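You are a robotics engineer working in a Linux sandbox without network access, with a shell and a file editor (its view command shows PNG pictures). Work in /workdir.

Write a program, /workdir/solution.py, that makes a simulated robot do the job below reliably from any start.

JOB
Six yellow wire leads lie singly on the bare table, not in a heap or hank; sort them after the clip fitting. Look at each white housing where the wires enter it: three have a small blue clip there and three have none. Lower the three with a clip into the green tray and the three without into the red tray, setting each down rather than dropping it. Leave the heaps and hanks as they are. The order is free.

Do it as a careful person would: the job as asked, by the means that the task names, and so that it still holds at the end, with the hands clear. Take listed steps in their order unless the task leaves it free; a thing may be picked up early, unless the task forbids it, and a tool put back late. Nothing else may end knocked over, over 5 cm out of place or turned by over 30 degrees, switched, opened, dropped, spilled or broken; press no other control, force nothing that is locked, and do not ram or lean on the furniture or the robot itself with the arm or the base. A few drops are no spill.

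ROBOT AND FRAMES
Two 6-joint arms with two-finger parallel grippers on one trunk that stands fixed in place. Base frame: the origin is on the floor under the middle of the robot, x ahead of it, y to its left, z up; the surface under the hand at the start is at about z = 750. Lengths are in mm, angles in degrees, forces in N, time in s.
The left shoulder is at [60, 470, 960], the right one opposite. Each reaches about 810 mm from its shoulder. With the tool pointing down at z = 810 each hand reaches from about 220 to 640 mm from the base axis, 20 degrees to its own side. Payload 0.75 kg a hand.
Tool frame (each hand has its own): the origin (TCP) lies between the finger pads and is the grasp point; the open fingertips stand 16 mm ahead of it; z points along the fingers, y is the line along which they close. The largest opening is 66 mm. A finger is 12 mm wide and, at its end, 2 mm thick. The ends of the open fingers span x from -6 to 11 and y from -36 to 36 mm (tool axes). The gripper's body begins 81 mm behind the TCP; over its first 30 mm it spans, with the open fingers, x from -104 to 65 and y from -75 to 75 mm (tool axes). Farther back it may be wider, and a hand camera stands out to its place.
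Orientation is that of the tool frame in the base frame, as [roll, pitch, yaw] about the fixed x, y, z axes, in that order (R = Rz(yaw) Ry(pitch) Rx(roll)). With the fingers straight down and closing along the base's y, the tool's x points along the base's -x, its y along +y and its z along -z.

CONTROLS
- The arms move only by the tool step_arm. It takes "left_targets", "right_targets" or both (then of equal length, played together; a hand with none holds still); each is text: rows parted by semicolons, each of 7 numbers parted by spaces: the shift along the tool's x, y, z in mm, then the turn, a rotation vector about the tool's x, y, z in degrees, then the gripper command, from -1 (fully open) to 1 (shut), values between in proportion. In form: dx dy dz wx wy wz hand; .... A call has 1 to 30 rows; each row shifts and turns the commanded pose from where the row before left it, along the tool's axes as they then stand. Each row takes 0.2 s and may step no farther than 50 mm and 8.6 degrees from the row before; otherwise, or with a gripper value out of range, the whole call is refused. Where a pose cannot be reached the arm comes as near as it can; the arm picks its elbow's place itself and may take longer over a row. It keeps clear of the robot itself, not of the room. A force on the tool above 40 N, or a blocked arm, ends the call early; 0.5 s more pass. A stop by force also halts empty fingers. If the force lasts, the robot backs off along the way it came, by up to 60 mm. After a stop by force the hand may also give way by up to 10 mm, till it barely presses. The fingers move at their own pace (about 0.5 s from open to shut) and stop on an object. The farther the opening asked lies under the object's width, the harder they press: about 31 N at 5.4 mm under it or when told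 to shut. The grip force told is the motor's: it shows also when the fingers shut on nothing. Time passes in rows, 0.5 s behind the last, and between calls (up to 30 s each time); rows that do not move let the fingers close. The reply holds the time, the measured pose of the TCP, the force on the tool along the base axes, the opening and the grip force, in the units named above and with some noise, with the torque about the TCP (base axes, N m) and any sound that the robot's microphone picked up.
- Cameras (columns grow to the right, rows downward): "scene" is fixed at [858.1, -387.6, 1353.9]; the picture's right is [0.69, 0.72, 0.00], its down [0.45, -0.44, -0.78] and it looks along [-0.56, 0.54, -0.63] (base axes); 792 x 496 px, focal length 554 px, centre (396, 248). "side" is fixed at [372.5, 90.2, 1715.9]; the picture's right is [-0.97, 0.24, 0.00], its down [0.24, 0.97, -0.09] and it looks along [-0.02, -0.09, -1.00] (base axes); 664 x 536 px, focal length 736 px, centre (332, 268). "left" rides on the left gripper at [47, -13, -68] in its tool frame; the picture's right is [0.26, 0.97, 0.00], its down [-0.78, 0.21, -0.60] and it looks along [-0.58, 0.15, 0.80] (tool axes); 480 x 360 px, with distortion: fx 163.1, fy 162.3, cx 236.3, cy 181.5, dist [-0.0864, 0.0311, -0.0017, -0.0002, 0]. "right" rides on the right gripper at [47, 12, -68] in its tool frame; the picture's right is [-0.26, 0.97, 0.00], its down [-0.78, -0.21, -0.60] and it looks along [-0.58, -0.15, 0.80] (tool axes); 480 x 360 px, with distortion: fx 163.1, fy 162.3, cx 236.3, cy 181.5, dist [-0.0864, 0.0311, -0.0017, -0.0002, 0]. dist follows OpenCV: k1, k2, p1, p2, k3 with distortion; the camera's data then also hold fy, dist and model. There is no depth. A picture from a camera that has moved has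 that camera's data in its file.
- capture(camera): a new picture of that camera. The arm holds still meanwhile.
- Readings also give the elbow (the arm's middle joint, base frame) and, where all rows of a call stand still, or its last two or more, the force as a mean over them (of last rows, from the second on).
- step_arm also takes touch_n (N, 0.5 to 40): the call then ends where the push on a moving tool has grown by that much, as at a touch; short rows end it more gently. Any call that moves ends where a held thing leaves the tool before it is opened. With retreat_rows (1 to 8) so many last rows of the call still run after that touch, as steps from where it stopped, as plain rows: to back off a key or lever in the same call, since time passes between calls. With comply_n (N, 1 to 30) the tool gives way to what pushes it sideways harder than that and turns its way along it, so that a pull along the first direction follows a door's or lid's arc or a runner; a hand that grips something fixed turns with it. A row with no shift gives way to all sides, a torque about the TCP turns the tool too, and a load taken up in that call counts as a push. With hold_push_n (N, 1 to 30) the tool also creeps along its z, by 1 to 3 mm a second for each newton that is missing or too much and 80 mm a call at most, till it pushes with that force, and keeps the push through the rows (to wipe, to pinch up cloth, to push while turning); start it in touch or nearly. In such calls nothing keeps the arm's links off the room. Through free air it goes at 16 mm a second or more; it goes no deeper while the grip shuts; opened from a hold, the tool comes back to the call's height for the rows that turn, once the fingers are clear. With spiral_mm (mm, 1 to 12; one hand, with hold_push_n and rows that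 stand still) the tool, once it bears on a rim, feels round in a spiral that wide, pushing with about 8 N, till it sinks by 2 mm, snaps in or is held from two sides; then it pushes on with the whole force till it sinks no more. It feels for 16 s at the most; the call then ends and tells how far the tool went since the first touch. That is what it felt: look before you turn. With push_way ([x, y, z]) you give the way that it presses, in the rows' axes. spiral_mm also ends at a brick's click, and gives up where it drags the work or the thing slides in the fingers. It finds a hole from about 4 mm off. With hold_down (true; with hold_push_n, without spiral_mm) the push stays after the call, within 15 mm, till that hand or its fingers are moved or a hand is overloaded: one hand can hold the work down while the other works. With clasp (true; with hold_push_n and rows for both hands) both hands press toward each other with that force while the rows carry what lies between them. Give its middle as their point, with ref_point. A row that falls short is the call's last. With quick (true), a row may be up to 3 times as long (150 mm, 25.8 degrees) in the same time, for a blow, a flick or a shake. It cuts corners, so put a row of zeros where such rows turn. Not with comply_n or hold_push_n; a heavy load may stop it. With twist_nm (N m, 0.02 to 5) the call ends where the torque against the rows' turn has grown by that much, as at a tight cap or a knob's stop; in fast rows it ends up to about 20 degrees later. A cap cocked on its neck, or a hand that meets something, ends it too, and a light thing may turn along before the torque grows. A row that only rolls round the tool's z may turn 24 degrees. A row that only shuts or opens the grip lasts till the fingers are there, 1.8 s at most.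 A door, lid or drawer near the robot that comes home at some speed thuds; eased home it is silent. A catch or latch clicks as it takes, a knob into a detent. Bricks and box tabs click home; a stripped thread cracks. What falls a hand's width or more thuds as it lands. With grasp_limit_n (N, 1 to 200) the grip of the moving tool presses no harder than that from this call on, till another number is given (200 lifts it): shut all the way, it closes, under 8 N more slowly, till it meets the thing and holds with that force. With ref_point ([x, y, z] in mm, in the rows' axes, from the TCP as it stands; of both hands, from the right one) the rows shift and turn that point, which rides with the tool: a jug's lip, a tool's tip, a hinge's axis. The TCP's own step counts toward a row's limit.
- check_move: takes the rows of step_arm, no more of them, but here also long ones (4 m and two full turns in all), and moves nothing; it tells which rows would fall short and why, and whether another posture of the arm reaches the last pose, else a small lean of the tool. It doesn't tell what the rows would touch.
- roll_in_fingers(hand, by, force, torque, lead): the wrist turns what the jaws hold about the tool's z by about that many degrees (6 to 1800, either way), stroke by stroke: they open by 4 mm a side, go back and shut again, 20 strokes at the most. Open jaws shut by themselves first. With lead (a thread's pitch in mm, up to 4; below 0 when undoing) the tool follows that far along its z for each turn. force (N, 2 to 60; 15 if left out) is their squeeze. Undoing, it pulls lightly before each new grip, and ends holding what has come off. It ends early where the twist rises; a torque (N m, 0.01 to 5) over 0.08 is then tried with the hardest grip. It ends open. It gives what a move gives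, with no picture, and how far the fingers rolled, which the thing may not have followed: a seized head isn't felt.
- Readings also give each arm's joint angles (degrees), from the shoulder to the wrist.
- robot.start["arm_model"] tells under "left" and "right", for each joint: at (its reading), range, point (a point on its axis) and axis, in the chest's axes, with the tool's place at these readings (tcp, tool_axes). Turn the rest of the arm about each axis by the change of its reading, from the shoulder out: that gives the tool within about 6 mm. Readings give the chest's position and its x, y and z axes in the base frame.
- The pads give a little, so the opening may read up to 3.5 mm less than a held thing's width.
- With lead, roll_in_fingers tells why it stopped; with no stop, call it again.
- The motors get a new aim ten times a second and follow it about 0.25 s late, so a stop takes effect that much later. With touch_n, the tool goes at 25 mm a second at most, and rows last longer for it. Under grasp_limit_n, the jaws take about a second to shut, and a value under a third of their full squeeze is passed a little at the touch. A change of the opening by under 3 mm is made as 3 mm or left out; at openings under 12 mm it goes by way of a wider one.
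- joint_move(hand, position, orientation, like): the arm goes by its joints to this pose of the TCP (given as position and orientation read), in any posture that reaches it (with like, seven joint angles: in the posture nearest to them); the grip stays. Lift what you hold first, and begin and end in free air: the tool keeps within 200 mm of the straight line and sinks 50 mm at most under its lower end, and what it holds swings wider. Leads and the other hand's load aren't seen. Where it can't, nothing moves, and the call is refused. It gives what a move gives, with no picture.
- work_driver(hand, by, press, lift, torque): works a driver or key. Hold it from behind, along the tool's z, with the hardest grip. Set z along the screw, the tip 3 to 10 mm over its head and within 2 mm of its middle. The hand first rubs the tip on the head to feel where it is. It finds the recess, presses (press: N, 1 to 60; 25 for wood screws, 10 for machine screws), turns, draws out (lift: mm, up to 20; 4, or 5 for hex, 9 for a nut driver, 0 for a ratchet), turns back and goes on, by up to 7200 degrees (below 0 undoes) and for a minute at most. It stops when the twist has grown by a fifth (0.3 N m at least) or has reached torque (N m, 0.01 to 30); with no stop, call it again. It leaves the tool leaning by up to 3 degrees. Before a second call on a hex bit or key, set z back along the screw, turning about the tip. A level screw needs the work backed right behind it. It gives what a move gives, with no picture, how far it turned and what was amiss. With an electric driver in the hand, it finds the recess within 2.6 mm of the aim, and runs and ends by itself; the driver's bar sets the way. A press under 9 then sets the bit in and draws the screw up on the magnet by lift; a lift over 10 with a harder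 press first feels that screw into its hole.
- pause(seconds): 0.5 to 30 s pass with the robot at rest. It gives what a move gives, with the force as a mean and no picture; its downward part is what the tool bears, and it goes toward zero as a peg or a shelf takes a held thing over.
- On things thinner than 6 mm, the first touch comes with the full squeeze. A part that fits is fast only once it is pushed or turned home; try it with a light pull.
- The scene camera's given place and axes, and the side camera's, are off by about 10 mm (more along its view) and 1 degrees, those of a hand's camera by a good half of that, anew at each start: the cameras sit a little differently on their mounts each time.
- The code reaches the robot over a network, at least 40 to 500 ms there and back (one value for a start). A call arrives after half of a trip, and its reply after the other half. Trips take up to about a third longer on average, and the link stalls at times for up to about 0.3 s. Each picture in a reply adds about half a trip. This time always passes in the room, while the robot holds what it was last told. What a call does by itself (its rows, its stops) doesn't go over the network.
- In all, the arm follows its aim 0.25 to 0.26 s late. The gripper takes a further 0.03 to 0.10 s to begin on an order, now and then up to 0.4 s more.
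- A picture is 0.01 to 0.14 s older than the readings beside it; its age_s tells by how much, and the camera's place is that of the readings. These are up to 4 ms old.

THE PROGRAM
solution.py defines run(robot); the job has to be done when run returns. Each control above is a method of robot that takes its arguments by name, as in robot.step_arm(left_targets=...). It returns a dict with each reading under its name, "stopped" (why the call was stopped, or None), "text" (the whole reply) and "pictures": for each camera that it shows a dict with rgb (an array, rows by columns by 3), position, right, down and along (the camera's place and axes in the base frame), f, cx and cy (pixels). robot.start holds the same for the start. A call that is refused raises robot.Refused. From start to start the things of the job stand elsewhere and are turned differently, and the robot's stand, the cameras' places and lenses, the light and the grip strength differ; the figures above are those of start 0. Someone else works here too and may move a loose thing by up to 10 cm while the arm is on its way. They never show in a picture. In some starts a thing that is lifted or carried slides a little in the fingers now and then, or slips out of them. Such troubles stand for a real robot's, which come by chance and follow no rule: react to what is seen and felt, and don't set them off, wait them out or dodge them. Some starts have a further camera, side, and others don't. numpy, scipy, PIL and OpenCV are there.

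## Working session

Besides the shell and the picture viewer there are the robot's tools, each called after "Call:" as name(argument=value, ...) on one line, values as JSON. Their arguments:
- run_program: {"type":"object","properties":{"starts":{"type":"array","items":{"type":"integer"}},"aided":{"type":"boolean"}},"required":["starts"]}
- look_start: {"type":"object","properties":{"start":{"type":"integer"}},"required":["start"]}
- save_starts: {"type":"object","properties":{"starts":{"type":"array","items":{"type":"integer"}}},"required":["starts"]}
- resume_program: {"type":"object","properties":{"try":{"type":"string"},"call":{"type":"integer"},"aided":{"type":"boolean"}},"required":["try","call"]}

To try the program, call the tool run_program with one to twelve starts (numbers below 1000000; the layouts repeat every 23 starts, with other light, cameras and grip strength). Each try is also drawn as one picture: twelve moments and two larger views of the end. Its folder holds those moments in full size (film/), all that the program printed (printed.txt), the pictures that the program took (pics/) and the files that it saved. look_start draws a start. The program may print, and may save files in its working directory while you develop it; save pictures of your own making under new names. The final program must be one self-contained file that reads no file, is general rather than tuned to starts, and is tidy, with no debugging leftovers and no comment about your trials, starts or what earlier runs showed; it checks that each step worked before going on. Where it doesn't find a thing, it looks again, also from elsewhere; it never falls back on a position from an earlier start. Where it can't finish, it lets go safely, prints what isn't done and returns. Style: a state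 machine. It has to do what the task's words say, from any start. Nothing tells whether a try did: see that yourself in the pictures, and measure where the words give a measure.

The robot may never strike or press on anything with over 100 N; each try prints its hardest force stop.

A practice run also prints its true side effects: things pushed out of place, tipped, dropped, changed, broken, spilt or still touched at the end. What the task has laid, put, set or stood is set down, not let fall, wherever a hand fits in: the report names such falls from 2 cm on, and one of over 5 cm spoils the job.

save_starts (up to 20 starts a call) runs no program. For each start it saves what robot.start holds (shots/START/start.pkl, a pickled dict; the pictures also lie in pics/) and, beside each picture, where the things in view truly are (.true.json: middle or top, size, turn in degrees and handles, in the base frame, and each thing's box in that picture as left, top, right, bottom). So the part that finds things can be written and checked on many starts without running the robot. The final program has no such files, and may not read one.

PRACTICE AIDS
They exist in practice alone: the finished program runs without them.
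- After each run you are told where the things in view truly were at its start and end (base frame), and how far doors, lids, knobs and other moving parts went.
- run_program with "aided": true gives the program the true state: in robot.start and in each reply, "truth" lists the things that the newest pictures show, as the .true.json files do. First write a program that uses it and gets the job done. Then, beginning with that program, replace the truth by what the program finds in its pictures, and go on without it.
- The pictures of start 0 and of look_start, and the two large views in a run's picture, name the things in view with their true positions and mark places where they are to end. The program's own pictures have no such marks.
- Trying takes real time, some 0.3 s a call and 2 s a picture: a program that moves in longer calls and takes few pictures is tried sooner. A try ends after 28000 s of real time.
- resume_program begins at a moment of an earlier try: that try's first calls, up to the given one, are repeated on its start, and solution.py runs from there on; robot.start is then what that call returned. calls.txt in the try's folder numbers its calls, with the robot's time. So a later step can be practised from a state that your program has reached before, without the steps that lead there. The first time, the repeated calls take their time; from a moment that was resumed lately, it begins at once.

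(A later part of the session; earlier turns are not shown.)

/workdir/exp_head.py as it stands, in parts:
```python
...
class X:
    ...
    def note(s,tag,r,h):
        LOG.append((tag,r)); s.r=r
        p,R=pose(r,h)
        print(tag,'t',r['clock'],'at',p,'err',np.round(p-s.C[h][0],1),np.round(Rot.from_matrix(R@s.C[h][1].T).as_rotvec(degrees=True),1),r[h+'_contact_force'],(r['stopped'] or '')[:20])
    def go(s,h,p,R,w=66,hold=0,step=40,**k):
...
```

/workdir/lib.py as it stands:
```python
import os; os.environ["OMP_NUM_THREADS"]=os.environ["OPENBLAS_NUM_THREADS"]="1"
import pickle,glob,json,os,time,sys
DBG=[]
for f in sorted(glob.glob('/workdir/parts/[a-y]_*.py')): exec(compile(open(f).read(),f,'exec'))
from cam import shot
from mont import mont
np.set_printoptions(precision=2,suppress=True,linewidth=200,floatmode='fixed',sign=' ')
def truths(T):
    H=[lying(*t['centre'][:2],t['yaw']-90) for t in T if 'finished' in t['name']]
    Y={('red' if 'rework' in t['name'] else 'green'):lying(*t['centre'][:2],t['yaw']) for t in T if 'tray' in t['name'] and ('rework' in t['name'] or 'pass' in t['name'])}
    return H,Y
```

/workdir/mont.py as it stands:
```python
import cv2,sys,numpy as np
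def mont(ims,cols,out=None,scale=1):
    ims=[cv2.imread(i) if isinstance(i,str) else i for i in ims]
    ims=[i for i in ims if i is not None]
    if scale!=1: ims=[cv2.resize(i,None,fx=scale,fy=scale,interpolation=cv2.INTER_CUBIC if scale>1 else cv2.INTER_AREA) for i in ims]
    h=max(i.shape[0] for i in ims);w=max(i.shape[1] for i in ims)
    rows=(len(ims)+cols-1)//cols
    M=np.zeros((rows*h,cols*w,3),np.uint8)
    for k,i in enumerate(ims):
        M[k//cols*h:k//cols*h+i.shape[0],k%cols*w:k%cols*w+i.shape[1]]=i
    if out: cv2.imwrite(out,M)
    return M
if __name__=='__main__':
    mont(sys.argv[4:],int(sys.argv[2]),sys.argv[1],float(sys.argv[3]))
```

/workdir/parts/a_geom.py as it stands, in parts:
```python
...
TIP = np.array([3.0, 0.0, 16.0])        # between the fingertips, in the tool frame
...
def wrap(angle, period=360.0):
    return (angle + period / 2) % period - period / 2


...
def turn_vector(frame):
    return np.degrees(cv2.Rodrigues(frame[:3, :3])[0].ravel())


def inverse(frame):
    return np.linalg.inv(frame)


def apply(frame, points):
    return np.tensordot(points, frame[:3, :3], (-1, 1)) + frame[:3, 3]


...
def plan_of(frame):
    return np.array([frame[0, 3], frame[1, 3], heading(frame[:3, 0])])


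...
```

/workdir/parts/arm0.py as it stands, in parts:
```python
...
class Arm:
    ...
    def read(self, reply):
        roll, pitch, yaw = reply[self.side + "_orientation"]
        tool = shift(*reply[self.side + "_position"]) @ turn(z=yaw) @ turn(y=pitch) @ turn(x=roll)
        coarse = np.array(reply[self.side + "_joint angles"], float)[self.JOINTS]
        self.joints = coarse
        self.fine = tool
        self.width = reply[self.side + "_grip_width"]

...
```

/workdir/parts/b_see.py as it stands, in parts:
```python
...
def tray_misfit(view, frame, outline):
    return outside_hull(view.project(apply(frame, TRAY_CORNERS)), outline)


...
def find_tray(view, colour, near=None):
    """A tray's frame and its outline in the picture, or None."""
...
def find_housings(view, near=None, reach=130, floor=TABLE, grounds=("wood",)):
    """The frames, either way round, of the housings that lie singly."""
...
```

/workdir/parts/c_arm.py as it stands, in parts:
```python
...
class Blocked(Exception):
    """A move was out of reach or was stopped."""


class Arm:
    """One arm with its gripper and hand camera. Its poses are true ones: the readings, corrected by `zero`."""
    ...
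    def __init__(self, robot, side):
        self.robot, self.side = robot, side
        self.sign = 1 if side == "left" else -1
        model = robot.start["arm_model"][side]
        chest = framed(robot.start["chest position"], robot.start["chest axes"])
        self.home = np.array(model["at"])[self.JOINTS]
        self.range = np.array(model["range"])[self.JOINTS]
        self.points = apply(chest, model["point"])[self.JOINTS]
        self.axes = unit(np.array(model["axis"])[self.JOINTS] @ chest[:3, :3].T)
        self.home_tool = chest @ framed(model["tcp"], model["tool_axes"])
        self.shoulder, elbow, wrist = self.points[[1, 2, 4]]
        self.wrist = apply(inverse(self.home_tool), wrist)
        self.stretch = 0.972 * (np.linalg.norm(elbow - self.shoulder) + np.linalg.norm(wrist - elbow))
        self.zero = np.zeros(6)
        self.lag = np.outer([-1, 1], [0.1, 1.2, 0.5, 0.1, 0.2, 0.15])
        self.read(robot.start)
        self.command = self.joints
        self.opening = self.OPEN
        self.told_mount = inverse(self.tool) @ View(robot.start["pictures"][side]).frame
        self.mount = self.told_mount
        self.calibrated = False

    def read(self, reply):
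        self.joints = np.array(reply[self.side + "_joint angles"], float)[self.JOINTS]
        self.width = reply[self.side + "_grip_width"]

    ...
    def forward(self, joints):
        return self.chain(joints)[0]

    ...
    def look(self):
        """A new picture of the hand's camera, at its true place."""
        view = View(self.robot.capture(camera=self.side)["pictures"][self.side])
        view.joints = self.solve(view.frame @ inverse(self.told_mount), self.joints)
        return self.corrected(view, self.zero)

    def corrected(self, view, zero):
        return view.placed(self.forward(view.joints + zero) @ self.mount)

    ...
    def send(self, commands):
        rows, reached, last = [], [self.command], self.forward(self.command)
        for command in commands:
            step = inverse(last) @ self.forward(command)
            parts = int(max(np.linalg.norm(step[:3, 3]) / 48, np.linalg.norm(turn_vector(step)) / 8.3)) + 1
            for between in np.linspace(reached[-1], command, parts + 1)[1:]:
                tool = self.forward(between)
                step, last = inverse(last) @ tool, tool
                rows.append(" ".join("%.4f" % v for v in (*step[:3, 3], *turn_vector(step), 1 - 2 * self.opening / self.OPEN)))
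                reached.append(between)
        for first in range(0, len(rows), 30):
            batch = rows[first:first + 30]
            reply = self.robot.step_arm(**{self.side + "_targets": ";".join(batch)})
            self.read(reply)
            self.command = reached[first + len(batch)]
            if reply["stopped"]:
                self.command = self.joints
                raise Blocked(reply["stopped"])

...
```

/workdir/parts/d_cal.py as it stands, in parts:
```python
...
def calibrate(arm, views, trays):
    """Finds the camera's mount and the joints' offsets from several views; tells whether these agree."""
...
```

Call:
run_program(starts=[4,8,21], aided=true)

```text
start 4: the program ran to its end; ended at 123 s after 97 calls; force stops 0; side effects: none; picture: runs/010_start4/film.png
truly, at the start (base frame, mm): finished wire lead middle [350.0, 132.0, 754.0], turned 0.0 degrees; pass tray middle [481.0, 141.0, 763.0], turned 169.0 degrees; finished wire lead middle [350.0, -88.0, 754.0], turned 0.0 degrees; rework tray middle [420.0, -61.0, 763.0], turned -97.0 degrees; finished wire lead middle [290.0, 132.0, 754.0], turned 0.0 degrees; finished wire lead middle [290.0, -88.0, 754.0], turned 0.0 degrees; finished wire lead middle [230.0, 132.0, 754.0], turned 0.0 degrees; finished wire lead middle [230.0, -88.0, 754.0], turned 0.0 degrees; checker power switch middle [538.0, 3.0, 791.0], turned to -12.0 degrees (shut -12.0, open 12.0); flexible wire lead middle [525.0, 310.0, 783.0], turned 122.0 degrees; checker test key middle [538.0, -35.0, 794.0], slid to -0.0 (shut 0.0, open 3.0); flexible wire lead middle [551.0, 310.0, 775.0], turned 135.0 degrees; banded lead hank middle [561.0, 342.0, 769.0], turned -90.0 degrees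; clip checker middle [565.0, -35.0, 778.0], turned -90.0 degrees; parts scale tare button middle [439.0, -314.0, 769.0], slid to -0.0 (shut 0.0, open 2.0); parts scale middle [525.0, -259.0, 759.0], turned -90.0 degrees
truly, at the end (base frame, mm): finished wire lead middle [350.0, 132.0, 754.0], turned 0.0 degrees; pass tray middle [481.0, 141.0, 763.0], turned 169.0 degrees; finished wire lead middle [350.0, -88.0, 754.0], turned 0.0 degrees; rework tray middle [420.0, -61.0, 763.0], turned -97.0 degrees; finished wire lead middle [290.0, 132.0, 754.0], turned 0.0 degrees; finished wire lead middle [290.0, -88.0, 754.0], turned 0.0 degrees; finished wire lead middle [230.0, 132.0, 754.0], turned 0.0 degrees; finished wire lead middle [230.0, -88.0, 754.0], turned 0.0 degrees; parts scale tare button middle [439.0, -314.0, 769.0], slid to -0.0 (shut 0.0, open 2.0); flexible wire lead middle [525.0, 310.0, 783.0], turned 122.0 degrees; banded lead hank middle [561.0, 342.0, 769.0], turned -90.0 degrees; flexible wire lead middle [551.0, 310.0, 775.0], turned 135.0 degrees; parts scale middle [525.0, -259.0, 759.0], turned -90.0 degrees; checker test key middle [538.0, -35.0, 794.0], slid to -0.0 (shut 0.0, open 3.0)
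truly, parts that move: checker power switch turns from -12 (shut) to 12 (open) degrees: -12 at the start, -12 to -12 on the way, -12 at the end; checker test key slides from 0 (shut) to 3 (open) mm: -0 at the start, -0 to -0 on the way, -0 at the end; parts scale tare button slides from 0 (shut) to 2 (open) mm: -0 at the start, -0 to -0 on the way, -0 at the end

start 8: the program ran to its end; ended at 144 s after 97 calls; force stops 0; side effects: none; picture: runs/010_start8/film.png
truly, at the start (base frame, mm): finished wire lead middle [450.0, 132.0, 754.0], turned 0.0 degrees; pass tray middle [524.0, 136.0, 763.0], turned -81.0 degrees; finished wire lead middle [450.0, -88.0, 754.0], turned 0.0 degrees; rework tray middle [553.0, -77.0, 763.0], turned -90.0 degrees; finished wire lead middle [390.0, 132.0, 754.0], turned 0.0 degrees; finished wire lead middle [390.0, -88.0, 754.0], turned 0.0 degrees; finished wire lead middle [330.0, 132.0, 754.0], turned 0.0 degrees; finished wire lead middle [330.0, -88.0, 754.0], turned 0.0 degrees; flexible wire lead middle [625.0, 310.0, 783.0], turned 122.0 degrees; banded lead hank middle [661.0, 342.0, 769.0], turned -90.0 degrees; flexible wire lead middle [651.0, 310.0, 775.0], turned 135.0 degrees; checker power switch middle [638.0, 3.0, 791.0], turned to -12.0 degrees (shut -12.0, open 12.0); checker test key middle [638.0, -35.0, 794.0], slid to -0.0 (shut 0.0, open 3.0); clip checker middle [665.0, -35.0, 778.0], turned -90.0 degrees
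truly, at the end (base frame, mm): finished wire lead middle [450.0, 132.0, 754.0], turned 0.0 degrees; pass tray middle [524.0, 136.0, 763.0], turned -81.0 degrees; finished wire lead middle [450.0, -88.0, 754.0], turned 0.0 degrees; rework tray middle [553.0, -77.0, 763.0], turned -90.0 degrees; finished wire lead middle [390.0, 132.0, 754.0], turned 0.0 degrees; finished wire lead middle [390.0, -88.0, 754.0], turned 0.0 degrees; finished wire lead middle [330.0, 132.0, 754.0], turned 0.0 degrees; finished wire lead middle [330.0, -88.0, 754.0], turned 0.0 degrees; parts scale tare button middle [539.0, -314.0, 769.0], slid to -0.0 (shut 0.0, open 2.0); retainer clip middle [390.0, 122.0, 755.0], turned 0.0 degrees; flexible wire lead middle [625.0, 310.0, 783.0], turned 122.0 degrees; banded lead hank middle [661.0, 342.0, 769.0], turned -90.0 degrees; parts scale middle [625.0, -259.0, 759.0], turned -90.0 degrees; flexible wire lead middle [651.0, 310.0, 775.0], turned 135.0 degrees
truly, parts that move: checker power switch turns from -12 (shut) to 12 (open) degrees: -12 at the start, -12 to -12 on the way, -12 at the end; checker test key slides from 0 (shut) to 3 (open) mm: -0 at the start, -0 to -0 on the way, -0 at the end; parts scale tare button slides from 0 (shut) to 2 (open) mm: -0 at the start, -0 to -0 on the way, -0 at the end

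start 21: the program ran to its end; ended at 131 s after 97 calls; force stops 0; side effects: none; picture: runs/010_start21/film.png
truly, at the start (base frame, mm): finished wire lead middle [450.0, 182.0, 754.0], turned 0.0 degrees; pass tray middle [568.0, 209.0, 763.0], turned -152.0 degrees; finished wire lead middle [450.0, -38.0, 754.0], turned 0.0 degrees; rework tray middle [553.0, -27.0, 763.0], turned -90.0 degrees; finished wire lead middle [390.0, 182.0, 754.0], turned 0.0 degrees; finished wire lead middle [390.0, -38.0, 754.0], turned 0.0 degrees; finished wire lead middle [330.0, 182.0, 754.0], turned 0.0 degrees; finished wire lead middle [330.0, -38.0, 754.0], turned 0.0 degrees; flexible wire lead middle [625.0, 359.0, 783.0], turned 122.0 degrees; checker power switch middle [638.0, 53.0, 791.0], turned to -12.0 degrees (shut -12.0, open 12.0); flexible wire lead middle [651.0, 360.0, 775.0], turned 135.0 degrees; banded lead hank middle [661.0, 392.0, 769.0], turned -90.0 degrees; checker test key middle [638.0, 15.0, 794.0], slid to -0.0 (shut 0.0, open 3.0); parts scale tare button middle [539.0, -264.0, 769.0], slid to -0.0 (shut 0.0, open 2.0); clip checker middle [665.0, 15.0, 778.0], turned -90.0 degrees
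truly, at the end (base frame, mm): finished wire lead middle [450.0, 182.0, 754.0], turned 0.0 degrees; pass tray middle [568.0, 209.0, 763.0], turned -152.0 degrees; finished wire lead middle [450.0, -38.0, 754.0], turned 0.0 degrees; rework tray middle [553.0, -27.0, 763.0], turned -90.0 degrees; finished wire lead middle [390.0, 182.0, 754.0], turned 0.0 degrees; finished wire lead middle [390.0, -38.0, 754.0], turned 0.0 degrees; finished wire lead middle [330.0, 182.0, 754.0], turned 0.0 degrees; finished wire lead middle [330.0, -38.0, 754.0], turned 0.0 degrees; parts scale tare button middle [539.0, -264.0, 769.0], slid to -0.0 (shut 0.0, open 2.0); flexible wire lead middle [625.0, 359.0, 783.0], turned 122.0 degrees; banded lead hank middle [661.0, 392.0, 769.0], turned -90.0 degrees; flexible wire lead middle [651.0, 360.0, 775.0], turned 135.0 degrees; parts scale middle [625.0, -209.0, 759.0], turned -90.0 degrees
truly, parts that move: checker power switch turns from -12 (shut) to 12 (open) degrees: -12 at the start, -12 to -12 on the way, -12 at the end; checker test key slides from 0 (shut) to 3 (open) mm: -0 at the start, -0 to -0 on the way, -0 at the end; parts scale tare button slides from 0 (shut) to 2 (open) mm: -0 at the start, -0 to -0 on the way, -0 at the end
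```

```bash
cd /workdir && cat > t5.py <<'E'
from lib import *
np.set_printoptions(precision=1)
class R: pass
ims=[]
for s in (4,8,21):
    L,D=pickle.load(open(f'runs/010_start{s}/log.pkl','rb'))
    M=[d for d in D if d[0]=='move']
    seq=[]
    for i,(n,k,r) in enumerate(L[1:],1):
        if n=='step_arm':
            side=list(k)[0].split('_')[0]
            if 'out of reach' in r['text']: print(s,side,r['text'][r['text'].index('out of reach'):][:200])
            j=i+1; P=[r]
            while j<len(L) and L[j][0]=='pause': P.append(L[j][2]); j+=1
            if len(P)==4: seq.append([np.linalg.norm(np.subtract(p[side+'_position'],P[-1][side+'_position'])) for p in P[:-1]])
            if len(P)==3 and s!=21 and P[0][side+'_position'][2]<800: print(s,side[0],[p[side+'_position'][2] for p in P],P[-1][side+'_position'][:2],P[-1][side+'_contact_force'])
        if n=='capture': ims.append(r['pictures'][side]['rgb'][:210,40:440,::-1])
    print(np.array(seq).T)
mont(ims,6,'v/m.png',.8)
E
python3 t5.py
```

```text
4 r [791.2, 790.9, 791.0] [230.5, -44.9] [-4.4, -11.5, 4.6]
4 r [779.6, 777.9, 777.6] [228.8, -46.8] [1.0, 2.5, 5.3]
4 r [768.7, 768.5, 768.5] [229.5, -46.2] [-4.7, -11.6, 5.3]
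4 r [765.1, 764.9, 764.8] [230.1, -45.0] [-1.1, -3.8, 5.9]
4 r [764.7, 764.7, 764.7] [230.4, -45.0] [-0.1, -1.5, 13.4]
4 l [791.1, 790.7, 790.7] [230.3, 175.4] [-0.2, -2.7, 6.4]
4 l [781.5, 780.5, 780.4] [230.1, 175.5] [-1.0, -0.7, 4.8]
4 l [770.4, 769.9, 769.7] [229.4, 176.2] [-2.9, 4.4, 5.1]
4 l [767.6, 767.6, 767.6] [229.9, 176.1] [0.0, 3.7, 17.0]
4 left out of reach, approached as far as the arm can: row 1 (row 1: the arm would meet the robot's body; short by 3.0 mm and 0.0 degrees)
right_position: [299.9, -342.1, 1011.0]
right_orientation: [178.7, 0
4 l [767.6, 767.6, 767.6] [230.1, 176.1] [-2.5, 7.7, 23.7]
[[ 0.7  0.5  1.4  0.5  3.3  1.1  0.7  2.1  1.0  3.3]
 [ 0.2  0.4  0.8  0.3  1.1  0.3  0.3  0.6  0.4  0.7]
 [ 0.1  0.2  0.4  0.2  0.6  0.1  0.2  0.2  0.2  0.3]]
8 r [792.9, 791.4, 791.1] [329.3, -45.1] [0.5, -0.2, 5.1]
8 r [780.7, 780.6, 780.5] [329.2, -45.1] [-4.9, -8.1, 4.5]
8 r [772.9, 772.4, 771.8] [330.4, -43.9] [-0.3, -1.0, 5.4]
8 r [767.2, 766.7, 766.3] [329.7, -44.7] [-0.2, 0.9, 5.3]
8 r [763.8, 763.8, 763.7] [329.7, -45.2] [-9.4, -14.8, 9.9]
8 l [791.5, 790.2, 789.9] [329.5, 176.1] [0.9, -1.8, 5.2]
8 l [780.2, 780.0, 780.0] [329.9, 176.0] [-4.1, 5.8, 4.5]
8 l [771.0, 770.9, 770.8] [330.3, 175.5] [-4.3, 4.9, 5.4]
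8 l [766.4, 766.1, 765.5] [330.7, 174.6] [-0.6, 1.4, 7.2]
8 l [765.8, 765.7, 765.7] [331.4, 174.8] [0.9, 0.3, 18.7]
[[ 1.8  1.8  1.3  0.4  0.8  1.1  1.4  1.7  1.1  2.5]
 [ 0.6  0.6  0.6  0.2  0.5  0.4  0.4  0.9  0.7  1.6]
 [ 0.2  0.2  0.2  0.1  0.3  0.1  0.2  0.4  0.2  1.2]]
[[ 1.4  1.5  1.1  1.3  2.6  1.8  0.5  1.8  0.8  2.0]
 [ 0.6  0.9  0.6  0.9  0.4  0.3  0.4  0.9  0.5  0.8]
 [ 0.2  0.5  0.2  0.4  0.2  0.1  0.2  0.6  0.3  0.4]]
```

View /workdir/v/m.png

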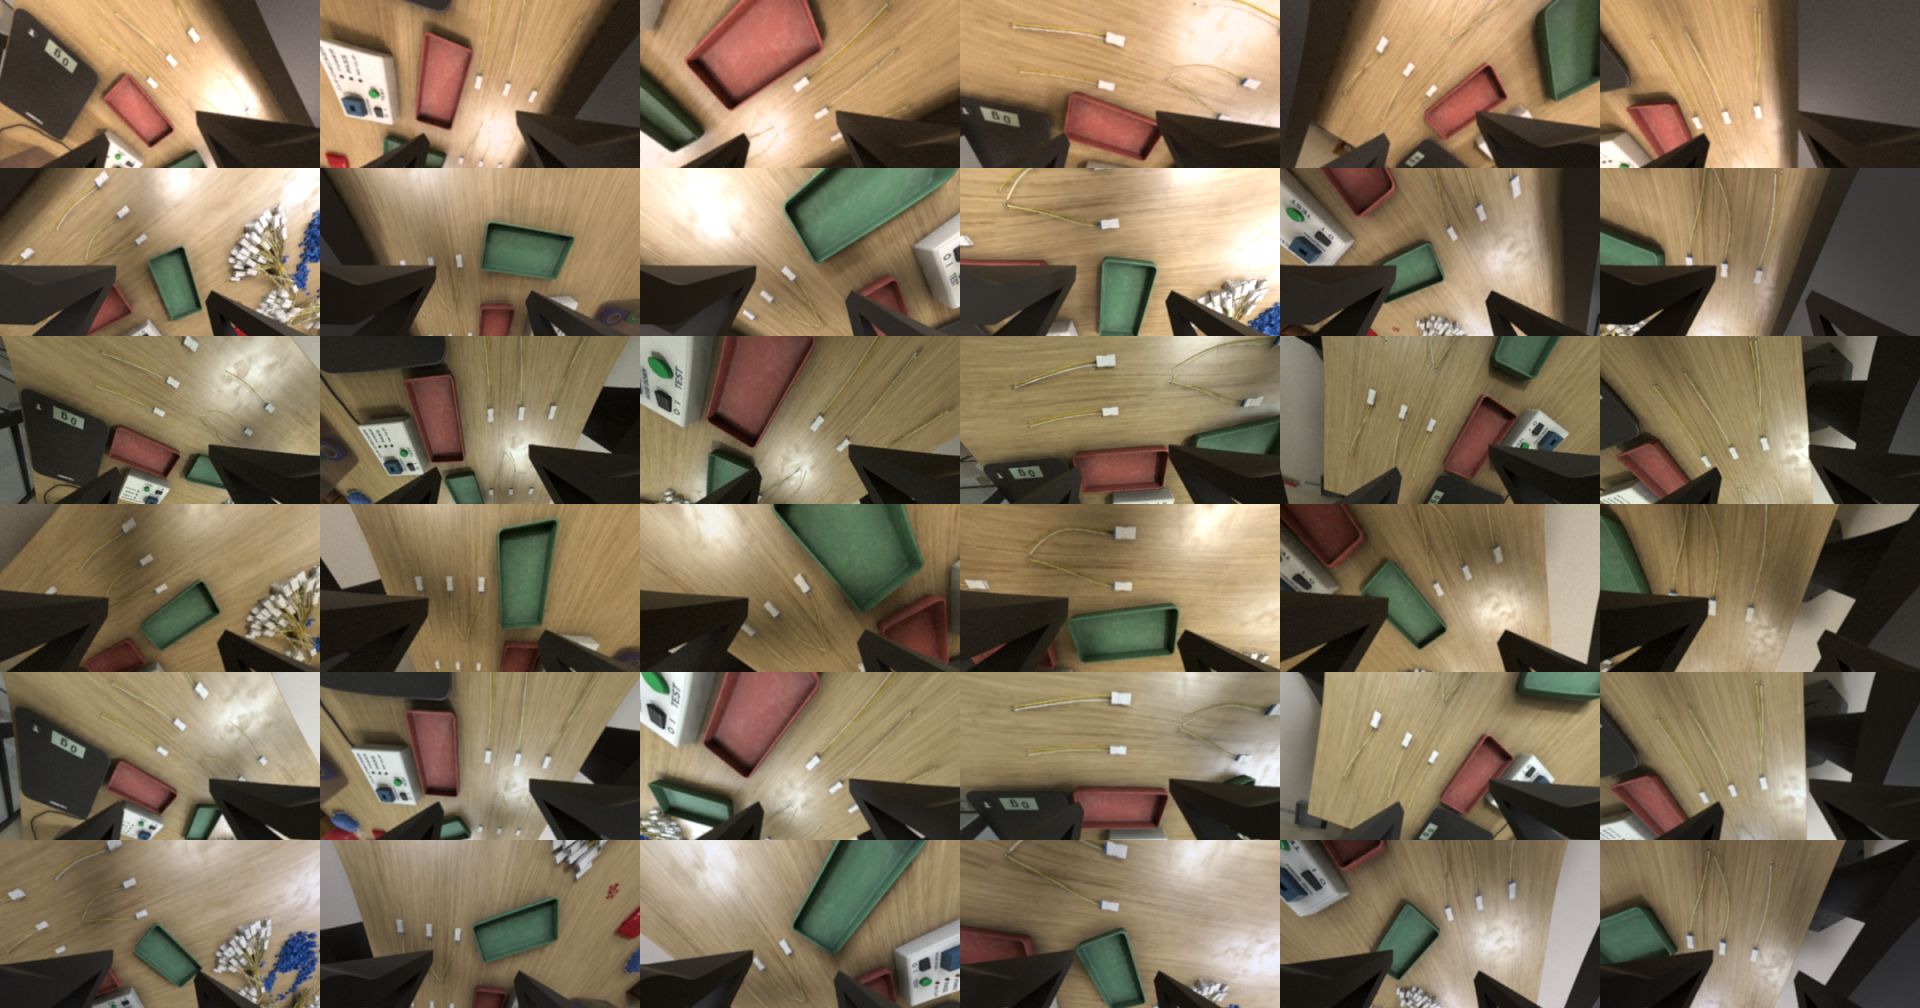

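```bash
cd /workdir && cat > t6.py <<'E'
from lib import *
class R: pass
for s in (4,8,21):
    L,_=pickle.load(open(f'runs/010_start{s}/log.pkl','rb')); rb=R(); rb.start=L[0][2]
    for side in('right','left'):
        a=Arm(rb,side); V=[]
        for n,k,r in L[1:]:
            if n in('step_arm','pause'): a.read(r)
            if n=='capture' and k['camera']==side:
                rb.capture=lambda camera:r; v=a.look(); V.append(v)
        H,Y=truths(rb.start['truth'])
        DBG.clear(); t0=time.time(); ok=calibrate(a,V[:5],Y)
        print(s,side,ok,'%.1fs'%(time.time()-t0),'mount',(inverse(a.told_mount)@a.mount)[:3,3],turn_vector(inverse(a.told_mount)@a.mount))
        for d in DBG:
            if d[0][:4]=='zero': print('   ',*d[1:])
        V=[a.corrected(v,a.zero) for v in V]; c='red' if side=='right' else 'green'
        h=sorted([h for h in H if (h[1,3]>0)==(side=='left')],key=lambda h:h[0,3])[2]
        E=[];G=[]
        for v in V:
            F=find_housings(v,h,28); E.append(str((plan_of(F[0])-plan_of(h))[:2].round(1)) if F else '-')
            r=find_tray(v,c,Y[c]); G.append('%.1f %.1f %.1f (%.1f)'%(*wrap(plan_of(r[0])-plan_of(Y[c]),180),np.median(tray_misfit(v,*r))) if r else '-')
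        print('    ',*E); print('    ',' | '.join(G))
E
python3 t6.py
```

```text
4 right False 8.1s mount [ 5.10 -0.52  3.10] [ 0.08 -0.06 -0.20]
    [-0.00 -0.44 -0.06 -0.17  0.43 -2.58]
    [ 0.00 -0.18 -0.47 -0.05  0.67 -1.84] [ 0.29  1.73  2.62] [2, 5] [4, 5, 5, 1, 1, 1, 1] 1.0
     [ 1.70 -0.70] [ 1.30 -0.30] [ 0.50 -0.50] [ 1.70 -0.40] [ 1.20  0.00] [ 3.00 -6.70]
     1.4 -6.7 -2.3 (0.1) | 4.9 -6.5 -2.4 (-0.2) | 4.6 -5.8 -2.4 (-0.1) | 1.9 -4.9 -2.3 (-0.2) | 1.4 -5.9 -2.4 (-0.1) | 3.9 -10.3 -1.4 (-0.6)
4 left False 9.2s mount [-4.74  5.05  5.24] [-0.50 -0.02  0.13]
    [ 0.00 -0.24  0.10 -2.17  0.01 -3.54]
    [-0.00 -0.25  0.04 -1.95  0.28 -1.30] [ 0.33  2.06  5.45] [5, 3] [1, 4, 4, 5, 2] 1.0
     [ 4.80  1.90] [ 4.30  2.30] [ 4.00  2.50] [ 4.20  1.50] [ 5.00  2.50] [ 8.10  1.90]
     6.7 5.2 1.6 (-0.1) | 6.4 4.6 1.5 (-0.2) | 6.3 4.7 1.9 (-0.1) | 3.8 5.4 1.5 (0.1) | 3.8 5.6 1.5 (-0.0) | -
8 right True 6.5s mount [-4.01 -0.26  1.01] [-0.32 -0.02 -0.30]
    [ 0.00 -0.52 -0.03  1.07 -1.49 -0.86]
    [-0.00 -0.59 -0.16  1.11 -1.01  0.13] [ 0.23  0.98  2.70] [2, 5] [3, 5, 5, 1] 1.0
     [ 5.00  2.50] [ 5.00  2.50] [ 5.60  3.00] [ 4.80  1.70] [ 4.50  3.80] [ 5.70  8.30]
     4.6 6.2 2.4 (0.0) | 4.8 7.0 2.3 (-0.0) | - | 5.1 6.4 2.6 (0.1) | 4.4 7.0 2.4 (-0.0) | 8.7 10.6 1.9 (-0.1)
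8 left False 7.3s mount [-5.04  3.02 23.74] [ 0.40  0.28 -0.45]
    [-0.00  3.20 -5.77  2.02  0.79 -6.41]
    [-0.00  2.00 -3.73  2.09  0.67 -7.50] [ 0.19  1.23  2.40] [4] [2, 4, 5, 5, 1] 1.0
     [ 10.70 -14.50] [ 10.30 -15.00] [  9.20 -16.00] [ 10.20 -14.60] [ 11.00 -14.50] -
     9.9 -21.4 -3.0 (-0.2) | 9.0 -22.6 -2.9 (-0.2) | - | 10.0 -20.6 -3.1 (-0.0) | 10.3 -20.7 -2.9 (-0.1) | -
21 right True 7.9s mount [-6.33  1.87 -0.14] [-0.37 -0.24  0.31]
    [ 0.00 -0.08 -0.69  0.52  0.36 -7.20]
    [ 0.00  0.58 -2.17  0.56  1.39 -7.56] [ 0.18  0.92  2.31] [2, 4] [4, 4, 5, 1, 1] 1.0
     [ 4.20  3.60] [ 4.30  3.50] [ 4.40  3.70] [ 4.20  1.50] [ 4.00  2.40] [  2.70  20.30]
     3.5 12.8 5.7 (0.0) | 2.8 13.4 6.0 (-0.1) | - | 3.7 11.7 6.2 (0.1) | 3.2 12.2 6.1 (0.0) | 4.4 30.6 5.5 (0.0)
21 left False 8.5s mount [ 2.39  0.12 -5.73] [-0.47 -0.04  0.07]
    [ 0.00 -0.84  0.69 -1.97 -0.78 -1.61]
    [-0.00 -0.77  0.38 -1.83 -0.83 -2.46] [ 0.17  1.45  2.35] [4, 1] [1, 1, 5, 2, 5, 1, 1] 1.0
     [ 5.00  6.30] [ 5.00  6.80] [ 5.80  6.00] [ 5.60  6.30] [ 5.00  6.30] [ 8.50  4.00]
     6.0 2.4 -0.6 (0.0) | 6.2 6.6 -0.7 (-0.1) | - | 7.1 3.0 -0.7 (0.1) | 6.6 2.3 -0.7 (0.0) | -
```

```bash
cd /workdir && python3 - <<'E'
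s=open('t6.py').read()
s=s.replace("calibrate(a,V[:5],Y)","calibrate(a,V[:6],Y)").replace("            if n in('step_arm','pause'): a.read(r)","            if n in('step_arm','pause'): a.read(r); J.append(a.joints)").replace("V=[]\n","V=[]; J=[]\n")
s=s.replace("'mount',(inverse(a.told_mount)@a.mount)[:3,3],turn_vector(inverse(a.told_mount)@a.mount)","'tip z %.1f'%min(apply(a.forward(j+a.zero),TIP)[2] for j in J)")
open('t6.py','w').write(s)
E
python3 t6.py
```

```text
4 right False 10.8s tip z 752.1
    [-0.00 -0.47  0.00 -0.27  0.37 -3.88]
    [-0.00 -0.04 -0.69 -0.23  0.65 -4.15] [ 0.30  1.54  2.40] [2, 6] [5, 6, 6, 1, 1, 1, 1] 1.0
     [ 3.50  0.00] [ 3.20 -0.30] [ 2.50 -0.20] [ 3.50  0.00] [ 4.10  0.80] [ 3.20 -0.30]
     2.3 -3.3 -0.1 (0.1) | 5.8 -3.4 -0.1 (-0.2) | 5.8 -2.2 0.0 (-0.1) | 3.2 -1.6 0.0 (-0.1) | 3.3 -2.4 -0.1 (-0.1) | 3.9 -1.1 0.7 (-0.5)
4 left False 10.4s tip z 753.2
    [-0.00 -0.53  0.41 -2.10  0.05 -2.20]
    [-0.00 -0.16 -0.14 -2.08  0.19 -2.04] [ 0.33  2.19  4.23] [5, 3] [5, 1, 5, 6, 1] 1.0
     [ 5.80  1.80] [ 5.30  2.60] [ 5.30  2.50] [ 5.80  1.30] [ 7.20  1.80] [10.80 -1.30]
     7.8 3.1 0.8 (-0.1) | 7.9 3.0 0.6 (-0.2) | 7.9 2.5 1.0 (-0.1) | 5.4 3.3 0.8 (0.1) | 6.0 3.3 0.8 (-0.0) | -
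8 right False 11.4s tip z 753.7
    [ 0.00 -1.73  2.32  0.82 -2.79  0.49]
    [ 0.00 -1.74  2.09  1.00 -2.33  0.31] [ 0.27  1.30  1.86] [4, 6] [4, 6, 6, 1] 1.0
     [ 3.50  0.00] [ 4.00 -0.20] [ 4.30  0.50] [ 3.50  0.00] [ 3.20  2.30] [ 1.20  1.80]
     3.2 3.3 2.2 (0.0) | 3.5 3.8 2.1 (-0.0) | - | 3.9 4.2 2.3 (0.1) | 3.1 4.8 2.1 (-0.0) | 3.9 4.6 1.6 (-0.1)
8 left False 8.4s tip z 749.3
    [ 0.00  3.23 -5.81  2.18  0.67 -4.76]
    [ 0.00  1.35 -2.63  2.46  0.52 -4.25] [ 0.28  1.45  2.86] [4] [1, 4, 6, 5, 1] 1.0
     [  6.00 -13.30] [  5.30 -14.30] [  4.00 -14.30] [  5.30 -13.70] [  5.30 -13.00] -
     5.1 -16.2 0.1 (-0.2) | 3.8 -17.7 0.3 (-0.2) | - | 4.9 -15.6 0.2 (-0.1) | 4.7 -15.4 0.3 (-0.2) | -
21 right False 11.2s tip z 751.4
    [-0.00 -2.09  3.15  0.30 -1.58 -2.58]
    [ 0.00 -0.96  0.91  1.35 -0.27 -3.34] [ 0.40  1.42  2.16] [2, 5] [5, 5, 6, 1] 1.0
     [-2.20  4.80] [-1.70  6.00] [-2.00  6.00] [-2.20  2.70] [-4.00  4.20] [-3.30  5.30]
     -2.5 6.0 1.1 (0.0) | -2.6 7.6 1.5 (-0.2) | - | -2.3 4.7 1.4 (-0.1) | -4.6 5.5 1.5 (-0.1) | -2.1 8.4 0.8 (-0.1)
21 left False 8.8s tip z 754.4
    [-0.00 -0.54  0.27 -1.98 -0.82 -0.96]
    [-0.00 -0.37 -0.17 -1.70 -0.86 -1.10] [ 0.18  1.29  2.34] [4, 1] [1, 6, 1, 6, 2, 2, 1] 1.0
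     [ 7.70  3.50] [ 7.70  3.50] [ 8.00  3.00] [ 8.00  3.50] [ 7.00  3.00] [ 8.20  3.80]
     7.8 2.2 0.7 (0.0) | 7.9 5.9 0.7 (-0.1) | - | 8.8 3.0 0.7 (0.1) | 8.0 2.0 0.6 (0.0) | -
```

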